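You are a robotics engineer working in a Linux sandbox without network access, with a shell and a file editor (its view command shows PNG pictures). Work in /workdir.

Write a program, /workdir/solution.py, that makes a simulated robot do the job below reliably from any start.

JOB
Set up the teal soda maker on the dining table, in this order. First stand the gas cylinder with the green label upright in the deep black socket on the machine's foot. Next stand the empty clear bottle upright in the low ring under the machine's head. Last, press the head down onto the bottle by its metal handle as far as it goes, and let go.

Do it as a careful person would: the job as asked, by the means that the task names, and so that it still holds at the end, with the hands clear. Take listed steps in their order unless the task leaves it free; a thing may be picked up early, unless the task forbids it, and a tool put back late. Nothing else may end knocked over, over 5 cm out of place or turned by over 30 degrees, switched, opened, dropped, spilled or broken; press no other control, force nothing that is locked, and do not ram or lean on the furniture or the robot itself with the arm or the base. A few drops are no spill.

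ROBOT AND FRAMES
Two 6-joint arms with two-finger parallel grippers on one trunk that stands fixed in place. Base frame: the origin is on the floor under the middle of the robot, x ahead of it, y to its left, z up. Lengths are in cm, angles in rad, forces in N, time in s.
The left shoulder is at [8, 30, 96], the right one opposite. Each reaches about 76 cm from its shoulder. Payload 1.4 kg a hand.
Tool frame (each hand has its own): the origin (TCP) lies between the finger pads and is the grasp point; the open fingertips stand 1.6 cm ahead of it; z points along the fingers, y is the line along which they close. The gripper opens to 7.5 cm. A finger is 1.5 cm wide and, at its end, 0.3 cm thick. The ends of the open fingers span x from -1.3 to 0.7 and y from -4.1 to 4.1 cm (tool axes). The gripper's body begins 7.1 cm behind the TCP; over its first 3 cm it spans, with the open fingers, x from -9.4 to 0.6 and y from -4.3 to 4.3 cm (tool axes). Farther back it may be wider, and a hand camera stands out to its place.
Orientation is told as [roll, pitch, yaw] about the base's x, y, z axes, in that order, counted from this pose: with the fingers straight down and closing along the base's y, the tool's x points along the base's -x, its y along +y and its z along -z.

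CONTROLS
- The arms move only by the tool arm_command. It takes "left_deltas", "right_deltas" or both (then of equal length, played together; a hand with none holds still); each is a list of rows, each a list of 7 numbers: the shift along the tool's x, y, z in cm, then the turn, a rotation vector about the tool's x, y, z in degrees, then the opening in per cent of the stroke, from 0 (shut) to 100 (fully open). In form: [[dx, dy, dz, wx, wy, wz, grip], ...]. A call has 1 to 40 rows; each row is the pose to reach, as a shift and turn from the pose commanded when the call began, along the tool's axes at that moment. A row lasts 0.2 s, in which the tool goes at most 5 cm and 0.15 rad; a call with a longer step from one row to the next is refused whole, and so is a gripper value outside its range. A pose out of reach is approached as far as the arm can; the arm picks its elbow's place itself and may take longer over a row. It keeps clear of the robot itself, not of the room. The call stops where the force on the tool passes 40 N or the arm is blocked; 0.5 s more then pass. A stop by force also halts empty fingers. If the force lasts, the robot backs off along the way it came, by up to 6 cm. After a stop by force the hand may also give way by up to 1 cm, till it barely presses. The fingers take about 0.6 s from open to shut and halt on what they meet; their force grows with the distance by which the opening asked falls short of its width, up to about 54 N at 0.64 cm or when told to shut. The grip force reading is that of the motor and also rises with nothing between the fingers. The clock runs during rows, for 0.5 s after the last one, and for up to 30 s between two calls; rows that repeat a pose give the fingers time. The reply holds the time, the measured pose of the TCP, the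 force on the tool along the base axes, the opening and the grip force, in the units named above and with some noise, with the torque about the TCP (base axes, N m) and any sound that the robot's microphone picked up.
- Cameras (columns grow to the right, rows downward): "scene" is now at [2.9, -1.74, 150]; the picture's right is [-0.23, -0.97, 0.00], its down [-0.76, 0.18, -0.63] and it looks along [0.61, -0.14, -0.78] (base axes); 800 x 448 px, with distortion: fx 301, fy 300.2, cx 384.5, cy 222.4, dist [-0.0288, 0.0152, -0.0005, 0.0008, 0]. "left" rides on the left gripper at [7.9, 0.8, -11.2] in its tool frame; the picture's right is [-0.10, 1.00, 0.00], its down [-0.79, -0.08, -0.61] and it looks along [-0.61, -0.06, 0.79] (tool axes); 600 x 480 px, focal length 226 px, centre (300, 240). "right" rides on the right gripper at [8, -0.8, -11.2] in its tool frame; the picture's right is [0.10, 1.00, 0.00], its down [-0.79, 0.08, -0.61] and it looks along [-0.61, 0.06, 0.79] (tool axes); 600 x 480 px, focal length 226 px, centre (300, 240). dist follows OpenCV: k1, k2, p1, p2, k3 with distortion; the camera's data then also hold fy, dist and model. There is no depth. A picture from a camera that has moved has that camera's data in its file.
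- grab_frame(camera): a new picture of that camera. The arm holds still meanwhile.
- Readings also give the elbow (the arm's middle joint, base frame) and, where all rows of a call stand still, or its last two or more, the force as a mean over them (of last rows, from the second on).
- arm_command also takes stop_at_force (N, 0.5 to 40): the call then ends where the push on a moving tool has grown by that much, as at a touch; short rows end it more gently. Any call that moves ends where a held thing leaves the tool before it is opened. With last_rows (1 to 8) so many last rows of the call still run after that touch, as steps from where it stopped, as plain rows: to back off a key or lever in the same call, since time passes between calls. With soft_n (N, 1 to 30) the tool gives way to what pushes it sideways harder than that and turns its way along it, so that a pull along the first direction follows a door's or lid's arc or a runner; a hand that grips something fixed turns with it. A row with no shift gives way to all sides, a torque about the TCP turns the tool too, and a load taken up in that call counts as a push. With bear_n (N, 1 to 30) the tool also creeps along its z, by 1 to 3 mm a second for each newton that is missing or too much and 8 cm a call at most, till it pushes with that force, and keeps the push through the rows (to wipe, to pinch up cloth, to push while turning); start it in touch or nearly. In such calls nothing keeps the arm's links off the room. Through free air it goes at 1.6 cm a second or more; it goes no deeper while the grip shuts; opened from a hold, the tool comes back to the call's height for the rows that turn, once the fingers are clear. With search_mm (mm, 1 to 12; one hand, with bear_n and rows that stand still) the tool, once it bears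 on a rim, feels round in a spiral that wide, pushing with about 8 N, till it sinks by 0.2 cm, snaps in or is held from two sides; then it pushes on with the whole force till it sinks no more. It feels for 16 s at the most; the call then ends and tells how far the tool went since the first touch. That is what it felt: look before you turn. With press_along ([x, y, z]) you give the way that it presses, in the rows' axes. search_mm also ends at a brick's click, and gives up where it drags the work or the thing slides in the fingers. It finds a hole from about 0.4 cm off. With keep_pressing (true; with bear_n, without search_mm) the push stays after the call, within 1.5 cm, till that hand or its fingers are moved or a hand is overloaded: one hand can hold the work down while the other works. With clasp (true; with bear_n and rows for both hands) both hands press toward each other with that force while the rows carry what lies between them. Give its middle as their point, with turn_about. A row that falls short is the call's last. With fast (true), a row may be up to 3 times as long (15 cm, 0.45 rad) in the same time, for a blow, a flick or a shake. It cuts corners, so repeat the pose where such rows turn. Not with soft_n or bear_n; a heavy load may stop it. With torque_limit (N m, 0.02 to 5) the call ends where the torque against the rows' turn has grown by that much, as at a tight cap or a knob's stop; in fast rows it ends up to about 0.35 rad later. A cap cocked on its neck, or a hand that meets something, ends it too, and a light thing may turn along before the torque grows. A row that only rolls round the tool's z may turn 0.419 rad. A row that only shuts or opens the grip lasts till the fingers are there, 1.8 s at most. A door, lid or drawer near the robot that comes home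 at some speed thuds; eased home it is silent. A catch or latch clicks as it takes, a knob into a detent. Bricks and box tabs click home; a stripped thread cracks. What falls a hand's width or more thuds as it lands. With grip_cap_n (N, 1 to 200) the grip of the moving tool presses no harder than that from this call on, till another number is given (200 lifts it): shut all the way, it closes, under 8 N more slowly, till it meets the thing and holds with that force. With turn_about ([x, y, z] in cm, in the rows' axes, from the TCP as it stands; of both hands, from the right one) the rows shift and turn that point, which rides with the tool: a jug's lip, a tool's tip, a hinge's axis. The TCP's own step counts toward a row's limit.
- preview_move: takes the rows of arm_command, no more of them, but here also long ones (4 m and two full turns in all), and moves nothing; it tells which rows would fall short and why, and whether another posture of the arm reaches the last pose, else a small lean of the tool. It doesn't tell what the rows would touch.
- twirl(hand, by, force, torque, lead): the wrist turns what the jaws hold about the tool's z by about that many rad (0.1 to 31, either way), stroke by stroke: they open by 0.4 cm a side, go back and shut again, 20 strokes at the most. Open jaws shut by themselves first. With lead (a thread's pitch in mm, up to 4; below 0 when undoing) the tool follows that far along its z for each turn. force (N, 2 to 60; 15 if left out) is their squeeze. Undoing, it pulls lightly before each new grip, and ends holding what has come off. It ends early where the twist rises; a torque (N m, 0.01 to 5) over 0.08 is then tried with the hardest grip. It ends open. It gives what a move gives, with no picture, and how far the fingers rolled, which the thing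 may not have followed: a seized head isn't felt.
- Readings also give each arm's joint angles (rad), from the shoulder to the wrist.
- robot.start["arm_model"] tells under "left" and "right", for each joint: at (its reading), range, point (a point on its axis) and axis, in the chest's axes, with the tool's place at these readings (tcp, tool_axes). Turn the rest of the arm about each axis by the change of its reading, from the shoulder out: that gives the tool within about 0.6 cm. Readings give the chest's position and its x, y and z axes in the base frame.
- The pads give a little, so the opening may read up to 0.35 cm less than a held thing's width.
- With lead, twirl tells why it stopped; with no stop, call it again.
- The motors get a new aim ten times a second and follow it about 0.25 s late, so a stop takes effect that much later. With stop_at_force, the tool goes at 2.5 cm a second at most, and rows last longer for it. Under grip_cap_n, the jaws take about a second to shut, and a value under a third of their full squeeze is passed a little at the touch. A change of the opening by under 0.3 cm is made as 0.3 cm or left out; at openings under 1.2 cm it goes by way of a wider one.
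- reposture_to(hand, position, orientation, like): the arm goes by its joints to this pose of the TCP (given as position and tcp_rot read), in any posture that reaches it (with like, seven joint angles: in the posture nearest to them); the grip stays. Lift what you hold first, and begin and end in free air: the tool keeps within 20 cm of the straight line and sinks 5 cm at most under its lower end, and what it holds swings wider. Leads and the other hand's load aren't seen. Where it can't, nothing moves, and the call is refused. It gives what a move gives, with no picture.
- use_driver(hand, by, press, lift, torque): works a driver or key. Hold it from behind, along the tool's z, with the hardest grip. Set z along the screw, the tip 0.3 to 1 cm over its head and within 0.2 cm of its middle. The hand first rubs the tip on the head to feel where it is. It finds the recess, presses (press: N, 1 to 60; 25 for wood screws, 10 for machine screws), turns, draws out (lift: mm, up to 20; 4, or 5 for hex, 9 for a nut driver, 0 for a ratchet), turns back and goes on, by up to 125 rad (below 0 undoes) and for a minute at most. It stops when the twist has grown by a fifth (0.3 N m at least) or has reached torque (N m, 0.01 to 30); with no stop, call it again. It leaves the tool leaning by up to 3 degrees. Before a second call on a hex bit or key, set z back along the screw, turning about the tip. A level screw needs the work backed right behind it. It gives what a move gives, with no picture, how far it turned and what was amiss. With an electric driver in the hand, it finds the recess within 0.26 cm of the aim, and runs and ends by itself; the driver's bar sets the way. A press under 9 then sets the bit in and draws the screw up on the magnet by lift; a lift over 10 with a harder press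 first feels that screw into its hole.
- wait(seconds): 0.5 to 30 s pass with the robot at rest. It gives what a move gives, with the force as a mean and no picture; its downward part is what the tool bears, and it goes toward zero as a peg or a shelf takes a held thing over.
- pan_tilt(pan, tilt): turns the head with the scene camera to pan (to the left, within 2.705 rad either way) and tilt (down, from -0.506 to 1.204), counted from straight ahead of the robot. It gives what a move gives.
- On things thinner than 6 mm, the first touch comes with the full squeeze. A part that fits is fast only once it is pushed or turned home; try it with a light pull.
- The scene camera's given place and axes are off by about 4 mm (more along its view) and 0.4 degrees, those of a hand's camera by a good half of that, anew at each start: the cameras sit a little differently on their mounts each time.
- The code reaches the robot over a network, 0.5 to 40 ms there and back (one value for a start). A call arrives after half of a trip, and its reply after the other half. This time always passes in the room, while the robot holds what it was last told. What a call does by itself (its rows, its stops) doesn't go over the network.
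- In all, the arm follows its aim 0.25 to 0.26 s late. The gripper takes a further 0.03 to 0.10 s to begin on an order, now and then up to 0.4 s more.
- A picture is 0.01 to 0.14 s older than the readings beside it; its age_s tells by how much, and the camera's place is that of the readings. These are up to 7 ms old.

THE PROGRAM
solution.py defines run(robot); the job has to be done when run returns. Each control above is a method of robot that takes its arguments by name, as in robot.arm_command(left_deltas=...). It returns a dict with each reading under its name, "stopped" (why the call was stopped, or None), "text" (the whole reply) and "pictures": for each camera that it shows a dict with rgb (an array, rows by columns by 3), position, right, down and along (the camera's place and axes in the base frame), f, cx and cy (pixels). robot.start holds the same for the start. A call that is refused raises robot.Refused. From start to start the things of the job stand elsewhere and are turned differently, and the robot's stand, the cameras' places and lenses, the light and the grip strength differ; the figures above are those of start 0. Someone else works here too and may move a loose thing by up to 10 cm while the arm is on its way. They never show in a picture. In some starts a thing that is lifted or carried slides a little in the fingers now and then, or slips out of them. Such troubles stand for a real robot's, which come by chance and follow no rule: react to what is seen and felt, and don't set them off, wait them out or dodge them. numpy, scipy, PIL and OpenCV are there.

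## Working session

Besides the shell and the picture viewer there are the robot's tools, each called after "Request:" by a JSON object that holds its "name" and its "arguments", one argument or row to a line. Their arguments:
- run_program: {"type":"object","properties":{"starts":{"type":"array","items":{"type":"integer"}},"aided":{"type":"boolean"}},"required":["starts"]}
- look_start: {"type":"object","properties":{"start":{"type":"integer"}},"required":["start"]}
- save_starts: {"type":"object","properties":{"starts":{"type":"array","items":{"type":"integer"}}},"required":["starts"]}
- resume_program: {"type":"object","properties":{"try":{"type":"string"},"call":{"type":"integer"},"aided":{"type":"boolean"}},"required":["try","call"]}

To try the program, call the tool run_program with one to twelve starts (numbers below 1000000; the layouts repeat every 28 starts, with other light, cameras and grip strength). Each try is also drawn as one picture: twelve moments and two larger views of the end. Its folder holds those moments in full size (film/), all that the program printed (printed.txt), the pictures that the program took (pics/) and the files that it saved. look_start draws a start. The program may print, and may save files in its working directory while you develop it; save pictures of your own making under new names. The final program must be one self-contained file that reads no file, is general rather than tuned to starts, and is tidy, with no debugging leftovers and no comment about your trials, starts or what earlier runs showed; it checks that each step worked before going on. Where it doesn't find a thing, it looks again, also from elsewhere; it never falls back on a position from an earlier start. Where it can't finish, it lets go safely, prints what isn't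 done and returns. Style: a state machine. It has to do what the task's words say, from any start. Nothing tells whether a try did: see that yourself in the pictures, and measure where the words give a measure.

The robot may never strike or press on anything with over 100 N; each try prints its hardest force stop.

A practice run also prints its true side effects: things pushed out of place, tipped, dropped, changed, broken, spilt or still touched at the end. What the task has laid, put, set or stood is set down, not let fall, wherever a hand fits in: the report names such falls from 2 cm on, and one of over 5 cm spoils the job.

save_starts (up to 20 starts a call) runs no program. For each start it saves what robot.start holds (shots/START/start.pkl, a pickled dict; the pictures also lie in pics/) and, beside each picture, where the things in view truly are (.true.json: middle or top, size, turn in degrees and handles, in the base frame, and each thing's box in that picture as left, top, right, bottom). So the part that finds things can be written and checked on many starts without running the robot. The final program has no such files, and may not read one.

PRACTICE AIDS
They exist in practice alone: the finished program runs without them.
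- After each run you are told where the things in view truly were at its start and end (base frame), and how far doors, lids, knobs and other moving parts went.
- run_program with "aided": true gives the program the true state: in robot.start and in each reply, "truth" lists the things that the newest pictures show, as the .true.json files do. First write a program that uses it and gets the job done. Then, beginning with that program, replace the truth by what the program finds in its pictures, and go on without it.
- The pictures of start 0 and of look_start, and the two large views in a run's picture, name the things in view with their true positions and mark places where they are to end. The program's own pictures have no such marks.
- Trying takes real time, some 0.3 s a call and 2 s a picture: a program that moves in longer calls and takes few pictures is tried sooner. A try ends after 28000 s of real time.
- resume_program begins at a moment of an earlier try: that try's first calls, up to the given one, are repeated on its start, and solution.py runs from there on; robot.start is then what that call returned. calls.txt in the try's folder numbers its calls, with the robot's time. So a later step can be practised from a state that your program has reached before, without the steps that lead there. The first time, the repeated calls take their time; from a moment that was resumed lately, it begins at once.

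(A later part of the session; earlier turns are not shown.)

```bash
cd /workdir/dev && ls -la && cat p1_geometry.py p2_shapes.py
```

```text
total 429380
drwxr-xr-x 2 agent agent      4096 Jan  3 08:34 .
drwxr-xr-x 7 agent agent      4096 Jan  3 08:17 ..
-rw-r--r-- 1 agent agent      1221 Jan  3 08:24 an1.py
-rw-r--r-- 1 agent agent       977 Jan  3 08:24 an2.py
-rw-r--r-- 1 agent agent       892 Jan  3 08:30 an3.py
-rw-r--r-- 1 agent agent      1787 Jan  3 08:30 an4.py
-rw-r--r-- 1 agent agent 439510150 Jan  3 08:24 ba.pkl
-rw-r--r-- 1 agent agent      8482 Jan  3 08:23 ba.py
-rw-r--r-- 1 agent agent        44 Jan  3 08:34 build.sh
-rw-r--r-- 1 agent agent       398 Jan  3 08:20 data.py
-rw-r--r-- 1 agent agent       416 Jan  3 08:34 dbg.py
-rw-r--r-- 1 agent agent      1636 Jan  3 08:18 ex1.py
-rw-r--r-- 1 agent agent      1170 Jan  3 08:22 ex2.py
-rw-r--r-- 1 agent agent      3218 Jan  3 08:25 ex3.py
-rw-r--r-- 1 agent agent      3394 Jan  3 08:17 kin.py
-rw-r--r-- 1 agent agent       858 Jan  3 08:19 mont.py
-rw-r--r-- 1 agent agent      5598 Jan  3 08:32 p1_geometry.py
-rw-r--r-- 1 agent agent     11018 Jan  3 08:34 p2_shapes.py
-rw-r--r-- 1 agent agent     11199 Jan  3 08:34 p3_vision.py
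-rw-r--r-- 1 agent agent     10489 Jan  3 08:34 p4_world.py
-rw-r--r-- 1 agent agent     38304 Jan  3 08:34 sol.py
-rw-r--r-- 1 agent agent      1174 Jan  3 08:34 t1.py
-rw-r--r-- 1 agent agent      1879 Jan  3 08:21 vis0.py
"""Sets up the soda maker: gas cylinder into its socket, bottle into its ring, head down.

The outlines of the machine, the cylinder and the bottle are fitted to the pictures. One
Kalman filter holds their poses together with the errors of the arms and cameras. A state
machine (Job) chooses the next step from what is seen and checks each step afterwards.
Lengths are in cm, angles in rad, forces in N.
"""
import itertools
import math

import cv2
import numpy as np
from scipy.spatial.transform import Rotation

DEG = math.pi / 180
UP = np.array([0.0, 0.0, 1.0])
SIDES = ("left", "right")


class Setback(Exception):
    """A step did not work as planned."""


# ------------------------------------------------------------------ geometry

FINGERS_DOWN = np.diag([-1.0, 1.0, -1.0])
FINGERS_AHEAD = np.array([[0.0, 0.0, 1.0], [0.0, 1.0, 0.0], [-1.0, 0.0, 0.0]])


def norm(v):
    return np.linalg.norm(v, axis=-1)


def unit(v):
    return v / (norm(v)[..., None] + 1e-12)


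def dot(a, b):
    return (a * b).sum(-1)


def wrap(angle):
    return (angle + math.pi) % (2 * math.pi) - math.pi


def compass(heading):
    """Level unit vector(s) along a heading."""
    return np.stack([np.cos(heading), np.sin(heading), np.zeros_like(heading)], -1)


def rot(vector):
    return cv2.Rodrigues(np.array(vector, float))[0]


def frame(origin=(0, 0, 0), axes=np.eye(3)):
    T = np.eye(4)
    T[:3, :3], T[:3, 3] = axes, origin
    return T


def inverse(T):
    return frame(-T[:3, :3].T @ T[:3, 3], T[:3, :3].T)


def apply(T, points):
    return np.asarray(points) @ T[:3, :3].T + T[:3, 3]


def from_twist(twist):
    """Frame of a shift and a rotation vector."""
    return frame(twist[:3], rot(twist[3:]))


def to_twist(T):
    return np.r_[T[:3, 3], Rotation.from_matrix(T[:3, :3]).as_rotvec()]


def pose_axes(poses):
    """Tool axes of hand poses. A pose is (x, y, z, heading, roll, dip of the fingers)."""
    return Rotation.from_euler("ZXY", poses[..., 3:]).as_matrix() @ FINGERS_AHEAD


def from_pose(pose):
    return frame(pose[:3], pose_axes(pose))


def to_pose(T):
    return np.r_[T[:3, 3], Rotation.from_matrix(T[:3, :3] @ FINGERS_AHEAD.T).as_euler("ZXY")]


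def shifted(pose, shift):
    return np.r_[pose[:3] + shift, pose[3:]]


def backed(pose, distance):
    """The pose drawn back level, against its heading."""
    return shifted(pose, -distance * compass(pose[3]))


def pose_gap(a, b):
    """Distance between poses, with turns counted as travel of the wrist."""
    return norm((a - b) * [1, 1, 1, 20, 20, 20])


def box_distance(points, low, high):
    d = np.maximum(low - points, points - high)
    return norm(np.maximum(d, 0)) + np.minimum(d.max(-1), 0)


# ---------------------------------------------------------------- kinematics

HUB = {"left": np.array([6.0, 30.0, 96.0]), "right": np.array([6.0, -30.0, 96.0])}
SHOULDER_OUT, UPPER_ARM, WRIST_LINK = 2.0, 26.4, 7.4
FOREARM, STRAIGHT_ELBOW = math.hypot(24.5, 6.0), math.atan2(6.0, 24.5)
WRIST_TO_TCP = np.array([4.4, 0.0, 16.63])
JOINT_LOW = np.array([-2.58, -1.535, 0.035, -1.535, -1.535, -2.059])
JOINT_HIGH = np.array([2.58, 2.059, 3.054, 1.535, 1.535, 2.059])
JOINT_STIFFNESS = np.array([8000.0, 8000.0, 8000.0, 900.0, 900.0, 900.0])


def arm_points(side, q):
    """Shoulder, elbow and the two wrist joints, for one set of joint angles or many."""
    out = compass(q[..., 0])
    points = [HUB[side] + SHOULDER_OUT * out]
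    for length, lean in ((UPPER_ARM, q[..., 1]),
                         (FOREARM, q[..., 1] + q[..., 2] - STRAIGHT_ELBOW),
                         (WRIST_LINK, q[..., 1] + q[..., 2] + q[..., 3])):
        points.append(points[-1] + length * (np.sin(lean)[..., None] * out
                                             + np.cos(lean)[..., None] * UP))
    return np.stack(points, -2)


def forward(side, q):
    axes = (rot([0, 0, q[0]]) @ rot([0, q[1] + q[2] + q[3] - math.pi / 2, 0])
            @ rot([0, 0, q[4]]) @ rot([q[5], 0, 0]) @ FINGERS_AHEAD)
    return frame(arm_points(side, q)[3] + axes @ WRIST_TO_TCP, axes)


def joints_for(side, position, axes):
    """Joint angles for tool poses, and the reach left over (below 0: out of reach)."""
    wrist = position - axes @ WRIST_TO_TCP - HUB[side]
    yaw = np.arctan2(wrist[..., 1], wrist[..., 0])
    out, across = compass(yaw), compass(yaw + math.pi / 2)
    pitch = np.arctan2(-axes[..., 2, 2], dot(out, axes[..., 2]))
    swing = np.arcsin(np.clip(dot(across, axes[..., 2]), -1, 1))
    roll = np.arctan2(dot(across, axes[..., 0]), dot(across, axes[..., 1]))
    r = dot(wrist, out) - SHOULDER_OUT - WRIST_LINK * np.cos(pitch)
    z = wrist[..., 2] + WRIST_LINK * np.sin(pitch)
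    span = np.hypot(r, z)
    bend = np.arccos(np.clip((span ** 2 - UPPER_ARM ** 2 - FOREARM ** 2)
                             / (2 * UPPER_ARM * FOREARM), -1, 1))
    shoulder = np.arctan2(r, z) - np.arctan2(FOREARM * np.sin(bend),
                                             UPPER_ARM + FOREARM * np.cos(bend))
    elbow = bend + STRAIGHT_ELBOW
    q = np.stack([yaw, shoulder, elbow, pitch + math.pi / 2 - shoulder - elbow, swing, roll], -1)
    return q, UPPER_ARM + FOREARM - span


def sag(side, q):
    """How far each joint gives under one newton of weight at the TCP."""
    step = 1e-4
    height = forward(side, q)[2, 3]
    levers = np.array([height - forward(side, q + step * e)[2, 3] for e in np.eye(6)]) / step
    return levers / JOINT_STIFFNESS


def read_tool(reply, side):
    axes = Rotation.from_euler("xyz", reply[side + "_tcp_rot"]).as_matrix() @ FINGERS_DOWN
    return frame(reply[side + "_position"], axes)


# -------------------------------------------------------------------- shapes

TEAL_EDGE, BLACK_EDGE, LABEL_EDGE, LABEL_RIM, METAL_EDGE, CLEAR_EDGE = range(6)
FULL_OPENING = 7.5


def hand_balls(opening):
    """Balls (x, y, z, radius) that fill the hand and its camera, in the tool frame."""
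    finger = [(0, 0.1, 1.3, 0.3), (-0.3, 0.35, -0.3, 0.55), (-0.2, 0.8, -2.4, 0.85),
              (-0.3, 1.2, -4.6, 1.1), (-0.3, 1.2, -6.3, 1.1), (-2.6, 0.3, -2.2, 0.7),
              (-4.0, 0.8, -5.2, 1.3)]
    balls = [(x, s * (opening / 2 + y), z, r) for s in (-1, 1) for x, y, z, r in finger]
    balls += [(x, y, -8.6, 1.5) for x in (-0.8, -4.4, -8.0) for y in (-2.9, 0.0, 2.9)]
    balls += [(-4.4, 0, -12.0, 3.3), (-8.3, 0, -10.5, 2.2), (8.3, 0, -11.8, 2.6),
              (3.5, 0, -13.5, 1.4)]
    return np.array(balls)


def arm_balls(side, q, position, axes, opening):
    """Centres and radii of balls that fill an arm and its hand, for many poses at once."""
    shoulder, elbow, pitch, wrist = np.moveaxis(arm_points(side, q), -2, 0)
    across = compass(q[..., 0] + math.pi / 2)
    forearm = unit(pitch - elbow)
    knuckle = elbow + 5.8 * np.cross(forearm, across) + 1.4 * forearm
    motor = wrist + 6.5 * np.cross(unit(wrist - pitch), across)
    links = [(wrist, 3.8), (motor, 3.9), (pitch, 4.2), (elbow, 5.5), (knuckle, 5.0)]
    links += [(knuckle + k * (pitch - knuckle), 3.4) for k in (0.25, 0.45, 0.63, 0.8)]
    links += [(shoulder + k * (elbow - shoulder), 3.8) for k in (0.4, 0.58, 0.76)]
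    hand = hand_balls(opening)
    centres = np.concatenate([position[..., None, :] + hand[:, :3] @ np.swapaxes(axes, -1, -2),
                              np.stack([c for c, _ in links], -2)], -2)
    return centres, np.r_[hand[:, 3], [r for _, r in links]]


def hand_hulls(opening):
    """Corners of the convex parts that a hand's camera sees of its own hand."""
    finger = [(0.7, 0, 1.7), (-0.6, 0, 1.7), (0.7, 0.4, 1.7), (0.9, 2.6, -4.5), (0.9, 2.6, -7.1),
              (0.9, 0, -7.1), (-5.5, 0, -4.2), (-5.5, 2.3, -7.1)]
    hulls = [[(x, s * (opening / 2 + y), z) for x, y, z in finger] for s in (-1, 1)]
    hulls.append(list(itertools.product((1.7, -9.4), (-4.3, 4.3), (-7.1, -13.0))))
    return [np.array(h, float) for h in hulls]


def crease_outline(eye, points, tangents, face_a, face_b):
    """Outward normals of creases as seen from the eye, and which creases are an outline."""
    normals = unit(np.cross(tangents, points - eye))
    normals *= np.sign(dot(normals, face_a + face_b))[:, None]
    return normals, dot(face_a, points - eye) * dot(face_b, points - eye) < 0


class Holder:
    """A round socket on the machine's foot."""

    def __init__(self, x, inner, outer, depth):
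        self.floor = np.array([x, 0.0, 2.2])
        self.inner, self.outer, self.depth = inner, outer, depth


SOCKET = Holder(-8.2, 3.4, 3.9, 2.3)
RING = Holder(7.5, 4.5, 5.0, 0.7)


class Machine:
    """The soda maker. Its x runs from the socket to the ring, its y out of the open front."""

    name = "machine"
    FIXED = [((-13.55, -6.55, 0.35), (13.55, 6.55, 2.2), 0.92),
             ((-2.95, -6.05, 1.0), (1.97, -0.05, 47.5), 0.85),
             ((-12.73, -6.05, 1.0), (12.33, -4.57, 26.42), 0.6)]
    HEAD = [((-11.42, 0.2, 40.9), (10.94, 3.28, 44.65), 0.55),
            ((-10.87, -2.9, 40.9), (9.87, 1.2, 44.65), 0.55)]
    FITTINGS = [((-5.3, 3.0, 42.1), (4.3, 7.7, 43.5)),
                ((7.2, -0.3, 29.1), (7.8, 0.3, 41.0)),
                ((-10.0, -2.0, 40.0), (9.5, 2.0, 41.0))]
    HANDLE_TOP = np.array([-0.5, 7.0, 43.5])
    NOZZLE_TIP = 29.1
    STROKE = 12.6

    def __init__(self):
        self.slide = 0.0

    def teal_boxes(self):
        return ([(np.array(a), np.array(b), r) for a, b, r in self.FIXED]
                + [(a - self.slide * UP, b - self.slide * UP, r) for a, b, r in self.HEAD])

    def distance(self, points, skip_handle=False):
        boxes = [(a + r, b - r, r) for a, b, r in self.teal_boxes()]
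        boxes += [(a - self.slide * UP, b - self.slide * UP, 0.0)
                  for a, b in self.FITTINGS[skip_handle:]]
        reach = np.array([SOCKET.outer, SOCKET.outer, SOCKET.depth])
        boxes.append((SOCKET.floor - reach, SOCKET.floor + reach, 0.0))
        return np.min([box_distance(points, a, b) - r for a, b, r in boxes], 0)

    def first_hit(self, eye, points):
        """Where sight lines first meet the machine (1 is at the point), and if it is teal there."""
        d = points - eye + 1e-9
        nearest = np.full(len(points), np.inf)
        for low, high, radius in self.teal_boxes():
            t0, t1 = (low + 0.3 * radius - eye) / d, (high - 0.3 * radius - eye) / d
            enter, leave = np.minimum(t0, t1).max(1), np.maximum(t0, t1).min(1)
            nearest = np.where((enter < leave) & (enter > 0), np.minimum(nearest, enter), nearest)
        teal = np.isfinite(nearest)
        for holder in (SOCKET, RING):
            t = (holder.floor[2] + np.linspace(0, holder.depth, 14) - eye[2]) / d[:, 2:]
            r = norm((eye - holder.floor)[:2] + t[..., None] * d[:, None, :2])
            t = np.where((r > holder.inner) & (r < holder.outer) & (t > 0), t, np.inf).min(1)
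            teal &= nearest < t
            nearest = np.minimum(nearest, t)
        return nearest, teal

    def hides(self, eye, points):
        return self.first_hit(eye, points)[0] < 0.99

    def outline(self, eye, focal):
        """Points, outward normals and kinds of the edges that the eye sees."""
        rows, e = [], np.eye(3)
        for low, high, radius in self.teal_boxes():
            middle, half = (low + high) / 2, (high - low) / 2 - radius
            for i, sa, sb in itertools.product(range(3), (-1, 1), (-1, 1)):
                a, b = sa * e[i - 1], sb * e[i - 2]
                rows += [(*(middle + half * (a + b + k * e[i])), *e[i], *a, *b, radius, TEAL_EDGE)
                         for k in np.linspace(-1, 1, int(half[i] * 2.6) + 3)[1:-1]]
        for holder, sa, sb in itertools.product((SOCKET, RING), (-1, 1), (-1, 1)):
            centre = holder.floor + (sb > 0) * holder.depth * UP
            radius = holder.outer if sa > 0 else holder.inner
            rows += [(*(centre + radius * d), -d[1], d[0], 0, *(sa * d), *(sb * UP), 0, BLACK_EDGE)
                     for d in compass(np.arange(32) * math.pi / 16)]
        rows = np.array(rows)
        normals, seen = crease_outline(eye, *np.split(rows[:, :12], 4, 1))
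        normals, rows = normals[seen], rows[seen]
        points, kinds = rows[:, :3] + normals * rows[:, 12:13], rows[:, 13].astype(int)
        beyond, on_teal = self.first_hit(
            eye, points + normals * (3 * norm(points - eye) / focal)[:, None])
        within, in_teal = self.first_hit(eye, points - 0.1 * normals)
        seen = np.where(kinds == TEAL_EDGE, np.isinf(beyond),
                        on_teal & (beyond > 0.95) & np.isfinite(within) & ~in_teal)
        return points[seen], normals[seen], kinds[seen]


class Vessel:
    """A thing that is round about its z axis, with its origin in the middle of its base."""

    def __init__(self, name, profile, edge, holder, grasp_height, weight, label=None):
        self.name, self.edge, self.holder, self.label = name, edge, holder, label
        self.heights, self.radii = np.array(profile, float).T
        self.height, self.radius = self.heights[-1], self.radii.max()
        self.grasp_height, self.weight = grasp_height, weight
        self.grasp_width = 2 * self.radius_at(grasp_height)

    def radius_at(self, z):
        return np.interp(z, self.heights, self.radii, left=0, right=0)

    def balls(self):
        z = np.linspace(self.radius, self.height - self.radii[-1], 9)
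        return z[:, None] * UP, np.minimum(self.radius_at(z), self.height - z)

    def distance(self, points):
        z = np.clip(points[..., 2], 0, self.height)
        side, end = norm(points[..., :2]) - self.radius_at(z), np.abs(points[..., 2] - z)
        return np.where(end > 0, np.hypot(np.maximum(side, 0), end), side)

    def crossed(self, eye, points, limit=np.inf):
        """Whether sight lines pass through the thing before `limit` times the point's distance."""
        d = unit(points - eye)
        t = (d @ (self.height / 2 * UP - eye))[:, None] + np.linspace(-13, 13, 80)
        p = eye + t[..., None] * d[:, None]
        inside = norm(p[..., :2]) < self.radius_at(p[..., 2])
        return (inside & (t > 0) & (t < limit * norm(points - eye)[:, None])).any(1)

    def hides(self, eye, points):
        return self.crossed(eye, points, 1.0) & (self.edge != CLEAR_EDGE)

    def outline(self, eye, focal):
        """Points, outward normals and kinds of the edges that the eye sees."""
        slopes = np.diff(self.radii) / np.diff(self.heights)
        z = np.tile(np.arange(0.25, self.height, 0.4), 2)
        r, slope = self.radius_at(z), slopes[np.searchsorted(self.heights, z) - 1]
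        cos = (r - slope * (z - eye[2])) / norm(eye[:2])
        out = compass(math.atan2(eye[1], eye[0])
                      + np.repeat([-1, 1], len(z) // 2) * np.arccos(np.clip(cos, -1, 1)))
        real = np.abs(cos) < 1
        points = [(r[:, None] * out + z[:, None] * UP)[real]]
        normals = [unit(out - slope[:, None] * UP)[real]]
        for i in (0, 1, len(self.heights) - 1):
            out = compass(np.arange(0, 2 * math.pi, 0.4 / self.radii[i]))
            faces = [0 * out - UP] + [unit(out - s * UP) for s in slopes] + [0 * out + UP]
            rim = self.radii[i] * out + self.heights[i] * UP
            n, real = crease_outline(eye, rim, np.cross(UP, out), faces[i], faces[i + 1])
            points.append(rim[real])
            normals.append(n[real])
        points, normals = np.concatenate(points), np.concatenate(normals)
        outer = ~self.crossed(eye, points + 0.05 * normals)
        points, normals = points[outer], normals[outer]
        kinds = np.full(len(points), self.edge)
        if self.label:
            kinds[(points[:, 2] > self.label[0]) & (points[:, 2] < self.label[1])] = LABEL_EDGE
            out = compass(np.arange(0, 2 * math.pi, 0.12))
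            for height, way in zip(self.label, (-1, 1)):
                rim = self.radius * out + height * UP
                facing = dot(out, unit(eye - rim)) > 0.3
                n = unit(np.cross(np.cross(UP, out), rim - eye))[facing]
                points = np.r_[points, rim[facing]]
                normals = np.r_[normals, n * np.sign(n[:, 2:] * way)]
                kinds = np.r_[kinds, np.full(len(n), LABEL_RIM)]
        return points, normals, kinds


CYLINDER = Vessel("gas cylinder", [(0, 2.8), (0.3, 3.0), (19.0, 3.0), (21.3, 2.3), (22.5, 1.2),
                                   (22.6, 0.9), (25.0, 0.9)],
                  METAL_EDGE, SOCKET, grasp_height=16.0, weight=8.5, label=(3.5, 15.5))
BOTTLE = Vessel("bottle", [(0, 3.55), (0.7, 3.95), (16.5, 3.95), (22.3, 1.85), (25.0, 1.85)],
                CLEAR_EDGE, RING, grasp_height=23.4, weight=1.3)
VESSELS = (CYLINDER, BOTTLE)
```

```bash
cd /workdir/dev && cat p3_vision.py p4_world.py
```

```text
# -------------------------------------------------------------------- vision

def tealness(rgb):
    return (rgb[..., 1] - rgb[..., 0]) / (rgb[..., 1] + rgb[..., 0] + 20)


def greenness(rgb):
    return (2 * rgb[..., 1] - rgb[..., 0] - rgb[..., 2]) / (rgb.sum(-1) + 30)


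def coolness(rgb):
    return (rgb[..., 1] + rgb[..., 2] - 2 * rgb[..., 0]) / (rgb.sum(-1) + 30)


def ramp(value, low, high):
    return np.clip((value - low) / (high - low), 0, 1)


def sample(image, pixels):
    """The image's values at fractional pixels, given in an array of any shape."""
    flat = np.clip(pixels.reshape(-1, 2), -1e4, 1e4).astype(np.float32)
    grid = np.r_[flat, np.zeros((1000 - len(flat) % 1000, 2), np.float32)].reshape(-1, 1000, 2)
    values = cv2.remap(image, grid, None, cv2.INTER_LINEAR, borderMode=cv2.BORDER_REPLICATE)
    tail = image.shape[2:]
    return values.reshape((-1,) + tail)[:len(flat)].reshape(pixels.shape[:-1] + tail)


class View:
    """A picture with its lens, its camera's frame as read, and a mask of its usable pixels."""

    def __init__(self, camera, picture):
        self.camera = camera
        self.rgb = cv2.GaussianBlur(np.asarray(picture["rgb"], np.float32), (0, 0), 0.7)
        u, _, vt = np.linalg.svd(np.array([picture[k] for k in ("right", "down", "along")]).T)
        self.read = frame(picture["position"], u @ vt)
        self.focal = np.array([picture["f"], picture.get("fy", picture["f"])])
        self.centre = np.array([picture["cx"], picture["cy"]]) - 0.5
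        self.distortion = picture.get("dist")
        self.usable = np.zeros(self.rgb.shape[:2], np.float32)
        self.usable[3:-3, 3:-3] = 1

    def pixels(self, points):
        """Pixels of points that are given in the camera's frame."""
        p = np.where(points[..., 2:] > 1, points[..., :2] / np.maximum(points[..., 2:], 1), 5.0)
        if self.distortion is not None:
            k1, k2, p1, p2, k3 = self.distortion
            x, y, r2 = p[..., 0], p[..., 1], dot(p, p)
            gain = 1 + r2 * (k1 + r2 * (k2 + r2 * k3))
            p = np.stack([x * gain + 2 * p1 * x * y + p2 * (r2 + 2 * x * x),
                          y * gain + p1 * (r2 + 2 * y * y) + 2 * p2 * x * y], -1)
        return p * self.focal + self.centre

    def blank(self, corners):
        """Takes a convex body, given in the camera's frame, out of the usable pixels."""
        hull = cv2.convexHull(self.pixels(corners).astype(np.int32))
        cv2.fillConvexPoly(self.usable, hull, 0)
        cv2.polylines(self.usable, [hull], True, 0, 16)

    def edge_candidates(self, pixels, normals, kinds, span):
        """Offsets and strengths (0 to 1) of the fitting edges along each normal."""
        steps = np.arange(-span - 4, span + 5.0)
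        line = pixels[:, None] + steps[:, None] * normals[:, None]
        tangents = (normals[:, ::-1] * [-1, 1])[:, None]
        strips = np.array([sample(self.rgb, line + k * tangents) for k in (-3, -1.5, 0, 1.5, 3)])
        mean = strips.mean(0)

        def at(k):
            return mean[:, 4 + k:len(steps) - 4 + k]

        inner, outer = (at(-2) + at(-3) + at(-4)) / 3, (at(2) + at(3)) / 2
        change = at(1) - at(-1)
        size = norm(change)
        slant = norm(strips[3] + strips[4] - strips[0] - strips[1])[:, 4:-4] / 4.5
        aligned = size ** 2 / (size ** 2 + (8 if span < 10 else 3) * slant ** 2 + 1e-6)
        green = ramp(greenness(inner) - greenness(outer), 0.04, 0.15)
        by_kind = {
            TEAL_EDGE: ramp(tealness(inner) - tealness(outer), 0.02, 0.09) * size / (size + 12),
            BLACK_EDGE: (change[..., 1] > 0) * size / (size + 10),
            LABEL_EDGE: (0.45 + 0.55 * green) * size / (size + 8),
            LABEL_RIM: green * size / (size + 8),
            METAL_EDGE: 0.7 * size / (size + 12),
            CLEAR_EDGE: ((0.55 + 0.45 * ramp(coolness(inner) - coolness(outer), 0.0, 0.06))
                         * size / (size + 6)),
        }
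        strength = np.choose(kinds[:, None], [by_kind[k] for k in sorted(by_kind)])
        strength *= aligned * (sample(self.usable, line[:, 4:-4]) > 0.99)
        before, here, after = size[:, :-2], size[:, 1:-1], size[:, 2:]
        strength = strength[:, 1:-1] * ((here > before) & (here >= after))
        offsets = steps[5:-5] + np.clip(
            0.5 * (before - after) / np.minimum(before - 2 * here + after, -1e-6), -0.5, 0.5)
        best = np.argsort(-strength, 1)[:, :3 + span // 4]
        return np.take_along_axis(offsets, best, 1), np.take_along_axis(strength, best, 1)


class Fit:
    """The pose of a shape in one picture, as a twist from its expected frame in the camera.

    Two further unknowns widen the outline, in pixels and in cm. `support` tells how well the
    `count` visible outline points lie on edges of the picture.
    """

    TRUST = 0.5

    def __init__(self, view, shape, expected, spread, hidden, rng):
        self.view, self.shape, self.expected, self.hidden = view, shape, expected, hidden
        prior = np.diag([0] * 6 + [0.35 ** 2, 0.04 ** 2])
        prior[:6, :6] = spread
        self.stiffness = np.linalg.inv(prior)
        self.twist, self.spread = np.zeros(8), prior
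        self.support, self.count, self.score = 0.0, 0, 0.0
        tries = rng.standard_normal((120, 8)) @ np.linalg.cholesky(prior).T
        tries *= np.linspace(0, 1.6, len(tries))[:, None]
        for scale, most in ((1.0, 44), (0.15, 8), (0.0, 4)):
            if not self.improve(scale * tries[::1 if scale == 1 else 6], most):
                break

    def visible_outline(self):
        """Pixels, normals and kinds of the outline, and its motion with the unknowns."""
        T = self.expected @ from_twist(self.twist[:6])
        eye = inverse(T)[:3, 3]
        points, normals, kinds = self.shape.outline(eye, self.view.focal[0])
        pixels = self.view.pixels(apply(T, points))
        seen = (sample(self.view.usable, pixels) > 0.99) & ~self.hidden(apply(T, points))
        points, normals, kinds, pixels = points[seen], normals[seen], kinds[seen], pixels[seen]
        tangents = unit(np.cross(normals, points - eye))
        along, out = (100 * (self.view.pixels(apply(T, points + d / 100)) - pixels)
                      for d in (tangents, normals))
        out -= unit(along) * dot(unit(along), out)[:, None]
        scale = norm(out)[:, None]
        motion = np.c_[scale * normals, scale * np.cross(points, normals), scale ** 0, scale]
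        return pixels, unit(out), kinds, motion

    def improve(self, tries, most):
        """Lets each try climb to the nearest match with the edges and blends the best ones."""
        pixels, normals, kinds, motion = self.visible_outline()
        self.count, self.support = len(pixels), 0.0
        if self.count < 12:
            return False
        span = int(np.clip(2.6 * np.percentile((tries @ motion.T).std(0), 80) + 4, 4, most))
        offsets, strengths = self.view.edge_candidates(pixels, normals, kinds, span)
        finest = 0.8 + 0.035 * motion[:, 7]
        for blur in np.geomspace(max(span / 4, 1), 0.7, 14):
            width = np.maximum(blur, finest)
            miss = offsets - (tries @ motion.T)[..., None]
            match = strengths * np.exp(-0.5 * (miss / width[:, None]) ** 2)
            miss = np.take_along_axis(miss, match.argmax(2)[..., None], 2)[..., 0]
            match = match.max(2)
            weights = self.TRUST * match / width ** 2
            normal = (weights[:, None] * motion.T) @ motion + self.stiffness
            pull = (weights * miss) @ motion - (self.twist + tries) @ self.stiffness
            tries = tries + np.linalg.solve(normal, pull[..., None])[..., 0]
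        ends = self.twist + tries
        scores = self.TRUST * match.sum(1) - 0.5 * dot(ends @ self.stiffness, ends)
        best = scores.argmax()
        odds = np.exp(scores - scores[best])
        apart = ends - ends[best]
        self.twist = ends[best]
        self.spread = np.linalg.inv(normal[best]) + (odds * apart.T) @ apart / odds.sum()
        self.support, self.score = match[best].mean(), scores[best]
        return True


def best_apart(scores, places, count, distance):
    """Indices of the highest scores whose places lie some way apart."""
    scores, chosen = scores.copy(), []
    for _ in range(count):
        chosen.append(scores.argmax())
        scores[norm(places - places[chosen[-1]]) < distance] = -np.inf
    return chosen


def table_grid(step, height):
    x, y = np.meshgrid(np.arange(14, 100, step), np.arange(-65, 66, step))
    return np.c_[x.ravel(), y.ravel(), np.full(x.size, height)]


def machine_guesses(view, camera, machine, table):
    """Frames on the table at which the machine would cover the most teal of the picture."""
    teal = cv2.GaussianBlur(tealness(view.rgb) * (greenness(view.rgb) > 0.04), (0, 0), 2.5)
    teal = (teal - cv2.GaussianBlur(teal, (0, 0), 40)) * view.usable
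    inside = np.array([(x, y, 1.5) for x in (-12, -4, 4, 12) for y in (-5, 5)]
                      + [(x, -5.3, z) for x in (-11, -6, 6, 11) for z in (9, 17, 25)]
                      + [(-0.5, -3, z) for z in (12, 22, 30, 35, 40, 46)]
                      + [(x, y, 43 - machine.slide) for x in (-10, -5, 4, 9) for y in (-1.5, 2)])
    places, headings = table_grid(1.5, table), np.arange(-180, 180, 7.5) * DEG
    to_camera = inverse(camera)
    scores = np.array([
        sample(teal, view.pixels(apply(to_camera, places[:, None] + inside @ rot(h * UP).T)))
        .mean(1) for h in headings])
    poses = np.concatenate([np.c_[places, np.tile(12 * compass(h), (len(places), 1))]
                            for h in headings])
    return [frame(poses[i, :3], rot(headings[i // len(places)] * UP))
            for i in best_apart(scores.ravel(), poses, 5, 5.0)]


def vessel_guesses(view, camera, vessel, table, lying):
    """Frames on the table at which the vessel's colour stands out from what is beside it."""
    colour = cv2.GaussianBlur((greenness if vessel.label else coolness)(view.rgb), (0, 0), 1.5)
    heights = np.array([4.5, 5.5, 14, 15] if vessel.label else [1, 4, 7, 10, 13, 16, 19])
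    places = table_grid(1.5 if lying else 1.0, table + lying * vessel.radius)
    stances = ([rot(h * DEG * UP) @ rot([0, math.pi / 2, 0]) for h in range(0, 360, 12)]
               if lying else [np.eye(3)])
    to_camera, scores = inverse(camera), []
    for axes in stances:
        middle = places[:, None] + heights[:, None] * axes[:, 2]
        aside = unit(np.cross(middle - camera[:3, 3], axes[:, 2]))
        aside *= vessel.radius_at(heights)[:, None]
        pixels = [view.pixels(apply(to_camera, middle + k * aside)) for k in (-1.4, -.5, .5, 1.4)]
        a, b, c, d = (sample(colour, p) for p in pixels)
        step = np.clip(np.minimum(b - a, c - d), -0.1, 0.4 if vessel.label else 0.2)
        if not vessel.label:
            step *= sample(tealness(view.rgb), pixels[1]) < 0.12
        scores.append((step * sample(view.usable, pixels[1])).mean(1))
    ends = np.concatenate([np.c_[places, places + 10 * axes[:, 2]] for axes in stances])
    return [frame(ends[i, :3], stances[i // len(places)])
            for i in best_apart(np.ravel(scores), ends, 10 if lying else 6, 5.0)]


# ------------------------------------------------------- what is known of the scene

TABLE_HEIGHT = 76.0
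ARM_ERRORS = {
    "zero": np.array([1, 1, 1, 3, 3, 3]) * DEG,
    "gain": np.full(6, 0.4 * DEG),
    "flex": np.array([0.01, 0.12, 0.12, 0.1, 0.1, 0.1]),
    "play": np.array([0.1, 0.1, 0.15, 0.3, 0.35, 0.35]) * DEG,
    "base": np.array([1, 1, 0.6, 0.3 * DEG, 0.3 * DEG, 0.1 * DEG]),
    "tool": np.array([0.25, 0.25, 0.25, 0.3 * DEG, 0.3 * DEG, 0.1 * DEG]),
    "lens": np.array([0.13, 0.13, 0.2, 0.17 * DEG, 0.17 * DEG, 0.17 * DEG]),
}
SCENE_LENS = np.array([0.25, 0.25, 0.4, 0.27 * DEG, 0.27 * DEG, 0.27 * DEG])
PICTURE_NOISE = np.array([0.04, 0.04, 0.04, 0.1 * DEG, 0.1 * DEG, 0.15 * DEG])
GOOD_SUPPORT = {"machine": 0.4, "gas cylinder": 0.36, "bottle": 0.3}
SHOVE = np.array([1, 1, 0, 0, 0, 3 * DEG])
ROLL_AWAY = np.array([0, 1, 1, 5 * DEG, 0, 0])
SLIDE = np.array([0.1, 0.02, 0.6, 0.3 * DEG, 2.0 * DEG, 0])


class World:
    """A Kalman filter over the things' poses and the errors of the arms and cameras.

    A thing's frame is its parent's (the table or a hand), then its `mount`, then the filter's
    twist, and then a step down its axis by `pivot`.
    """

    def __init__(self):
        self.machine = Machine()
        self.rng = np.random.default_rng(0)
        sigmas = {(side, name): s for side in SIDES for name, s in ARM_ERRORS.items()}
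        sigmas.update({("scene", "lens"): SCENE_LENS, "table": np.array([0.5])})
        sigmas.update({thing: np.zeros(6) for thing in (self.machine, *VESSELS)})
        ends = np.cumsum([len(s) for s in sigmas.values()])
        self.part = {k: slice(end - len(s), end) for (k, s), end in zip(sigmas.items(), ends)}
        self.x = np.zeros(ends[-1])
        self.P = np.diag(np.concatenate(list(sigmas.values())) ** 2)
        self.parent, self.mount, self.pivot = {}, {}, {}
        self.joints, self.opening, self.read = {}, {}, {}
        self.load = dict.fromkeys(SIDES, 0.0)
        self.give = {side: np.zeros(6) for side in SIDES}

    def take_readings(self, reply):
        for side in SIDES:
            T = self.read[side] = read_tool(reply, side)
            q = joints_for(side, T[:3, 3], T[:3, :3])[0]
            if side in self.joints:
                keep = math.exp(-norm(q - self.joints[side]) / 0.8)
                self.loosen((side, "play"), ARM_ERRORS["play"] * math.sqrt(1 - keep ** 2), keep)
            self.joints[side], self.opening[side] = q, reply[side + "_grip_width"]
            self.give[side] = sag(side, q) * self.load[side]

    def loosen(self, key, sigmas, keep=1.0):
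        """Keeps a share of what is known of one part of the state and adds doubt to it."""
        i = self.part[key]
        self.x[i] *= keep
        self.P[i, :] *= keep
        self.P[:, i] *= keep
        self.P[i, i] += np.diag(np.square(sigmas))

    @property
    def table(self):
        return TABLE_HEIGHT + self.x[self.part["table"]][0]

    def tool(self, side, x=None, q=None):
        """The true tool frame at the joint readings q (the present ones if left out)."""
        x = self.x if x is None else x
        q = self.joints[side] if q is None else q
        zero, gain, flex, play, base, tool, _ = (x[self.part[side, k]] for k in ARM_ERRORS)
        bent = q + zero + play + gain * (q - [0, 0.4, 1.5, 0, 0, 0]) + flex * self.give[side]
        return (frame(HUB[side]) @ from_twist(base) @ frame(-HUB[side])
                @ forward(side, bent) @ from_twist(tool))

    def readings_for(self, side, goal):
        """The joint readings at which the tool is truly at the goal frame, and the spare reach."""
        aim = goal
        for _ in range(4):
            q = joints_for(side, aim[:3, 3], aim[:3, :3])[0]
            aim = goal @ inverse(self.tool(side, q=q)) @ forward(side, q)
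        return joints_for(side, aim[:3, 3], aim[:3, :3])

    def camera(self, view, x=None):
        x = self.x if x is None else x
        T = view.read @ from_twist(x[self.part[view.camera, "lens"]])
        if view.camera in SIDES:
            T = self.tool(view.camera, x) @ inverse(self.read[view.camera]) @ T
        return T

    def parent_frame(self, parent, x):
        if parent in SIDES:
            return self.tool(parent, x)
        return frame((TABLE_HEIGHT + x[self.part["table"]][0]) * UP)

    def frame_of(self, thing, x=None):
        x = self.x if x is None else x
        return (self.parent_frame(self.parent[thing], x) @ self.mount[thing]
                @ from_twist(x[self.part[thing]]) @ frame(-self.pivot[thing] * UP))

    def knows(self, thing):
        return thing in self.parent

    def held_by(self, side):
        return next((v for v in VESSELS if self.parent.get(v) == side), None)

    def sensitivity(self, frame_at):
        """How a frame, given as a function of the state, twists with the state."""
        step = 1e-5
        back = inverse(frame_at(self.x))
        D = np.array([back @ frame_at(self.x + step * e) for e in np.eye(len(self.x))])
        return np.c_[D[:, :3, 3], D[:, 2, 1], D[:, 0, 2], D[:, 1, 0]].T / step

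    def put(self, thing, T, sigmas):
        """Starts afresh with a thing that rests at the frame T."""
        self.parent[thing], self.pivot[thing] = "table", 0.0
        self.mount[thing] = frame(-self.table * UP) @ T
        self.loosen(thing, sigmas, keep=0.0)

    def attach(self, vessel, side):
        """From now on the vessel rides with a hand. Its y axis is turned to the jaws' line."""
        def in_hand(x):
            return inverse(self.tool(side, x)) @ self.frame_of(vessel, x)

        hand = inverse(in_hand(self.x))
        grip = frame(hand[2, 3] * UP, rot(math.atan2(-hand[0, 1], hand[1, 1]) * UP))
        change = np.eye(len(self.x))
        change[self.part[vessel]] = self.sensitivity(lambda x: in_hand(x) @ grip)
        self.mount[vessel] = in_hand(self.x) @ grip
        self.parent[vessel], self.pivot[vessel] = side, hand[2, 3]
        self.x[self.part[vessel]] = 0
        self.P = change @ self.P @ change.T
        rows = np.eye(len(self.x))[self.part[vessel]][[1, 3]]
        self.loosen(vessel, [0.15, 0.5, 0.05, 1.5 * DEG, 0.5 * DEG, 0])
        off_centre = np.array([-self.mount[vessel][1, 3], self.mount[vessel][1, 2]])
        self.correct(rows, off_centre, [0.05, 0.3 * DEG])

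    def correct(self, rows, surprise, sigmas):
        """The Kalman update for a measurement of `rows` times the state."""
        gain = self.P @ rows.T @ np.linalg.inv(rows @ self.P @ rows.T + np.diag(np.square(sigmas)))
        self.x += gain @ surprise
        self.P -= gain @ rows @ self.P
        self.P = (self.P + self.P.T) / 2

    def balls(self, side):
        T = self.tool(side)
        return arm_balls(side, joints_for(side, T[:3, 3], T[:3, :3])[0], T[:3, 3], T[:3, :3],
                         self.opening[side])

    def view(self, camera, picture):
        view = View(camera, picture)
        if camera in SIDES:
            to_camera = inverse(self.camera(view)) @ self.tool(camera)
            for hull in hand_hulls(self.opening[camera]):
                view.blank(apply(to_camera, hull))
        return view

    def hidden(self, view, points, but=None):
        """Which points of the base frame an arm or a thing hides from the camera."""
        eye = self.camera(view)[:3, 3]
        hidden = np.zeros(len(points), bool)
        for thing in self.parent:
            if thing is not but:
                back = inverse(self.frame_of(thing))
                hidden |= thing.hides(apply(back, eye), apply(back, points))
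        for side in SIDES:
            if side != view.camera:
                centres, radii = self.balls(side)
                along = unit(points - eye) @ (centres - eye).T
                near = norm(centres - eye) ** 2 - along ** 2 < (radii + 0.7) ** 2
                hidden |= (near & (along > 0) & (along < norm(points - eye)[:, None] + 1)).any(1)
        return hidden

    def fit(self, view, thing, doubt=np.zeros(6)):
        """Fits a thing's outline near its expected pose. Changes nothing."""
        def in_camera(x):
            return inverse(self.camera(view, x)) @ self.frame_of(thing, x)

        rows, camera = self.sensitivity(in_camera), self.camera(view)
        own = rows[:, self.part[thing]] * doubt
        spread = rows @ self.P @ rows.T + own @ own.T + np.diag(PICTURE_NOISE ** 2)
        fit = Fit(view, thing, in_camera(self.x), spread,
                  lambda points: self.hidden(view, apply(camera, points), thing), self.rng)
        fit.rows, fit.doubt, fit.before = rows, doubt, spread
        fit.good = fit.count >= 25 and fit.support >= GOOD_SUPPORT[thing.name]
        return fit

    def accept(self, fit):
        """The Kalman update for a fit."""
        self.loosen(fit.shape, fit.doubt)
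        root = np.linalg.cholesky(fit.before)
        white = np.linalg.inv(root)
        shares, axes = np.linalg.eigh(white @ fit.spread[:6, :6] @ white.T)
        gain = self.P @ fit.rows.T @ white.T
        self.x += gain @ white @ fit.twist[:6]
        self.P -= (gain @ axes * (1 - np.clip(shares, 0, 1))) @ (gain @ axes).T

    def follow(self, view, thing, doubt=np.zeros(6)):
        fit = self.fit(view, thing, doubt)
        if fit.good:
            self.accept(fit)
        return fit

    def search(self, view, thing, lying=False):
        """Looks for a thing all over the table. Returns whether it was found."""
        self.parent.pop(thing, None)
        if thing is self.machine:
            guesses = machine_guesses(view, self.camera(view), thing, self.table)
        else:
            guesses = vessel_guesses(view, self.camera(view), thing, self.table, lying)
        sigmas, found = 1.3 * (ROLL_AWAY if lying else SHOVE), []
        for T in guesses:
            self.put(thing, T, sigmas)
            fit = self.fit(view, thing)
            if fit.good and fit.count >= 50 and not self.overlaps(thing):
                found.append(((fit.support - 0.25) * fit.count, T, fit))
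        del self.parent[thing]
        if found:
            _, T, fit = max(found, key=lambda entry: entry[0])
            self.put(thing, T, sigmas)
            self.accept(fit)
        return bool(found)

    def overlaps(self, thing):
        if thing is self.machine:
            return False
        axis = apply(self.frame_of(thing), thing.balls()[0])
        return any(other.distance(apply(inverse(self.frame_of(other)), axis)).min() < 0.5
                   for other in self.parent if other is not thing)
```

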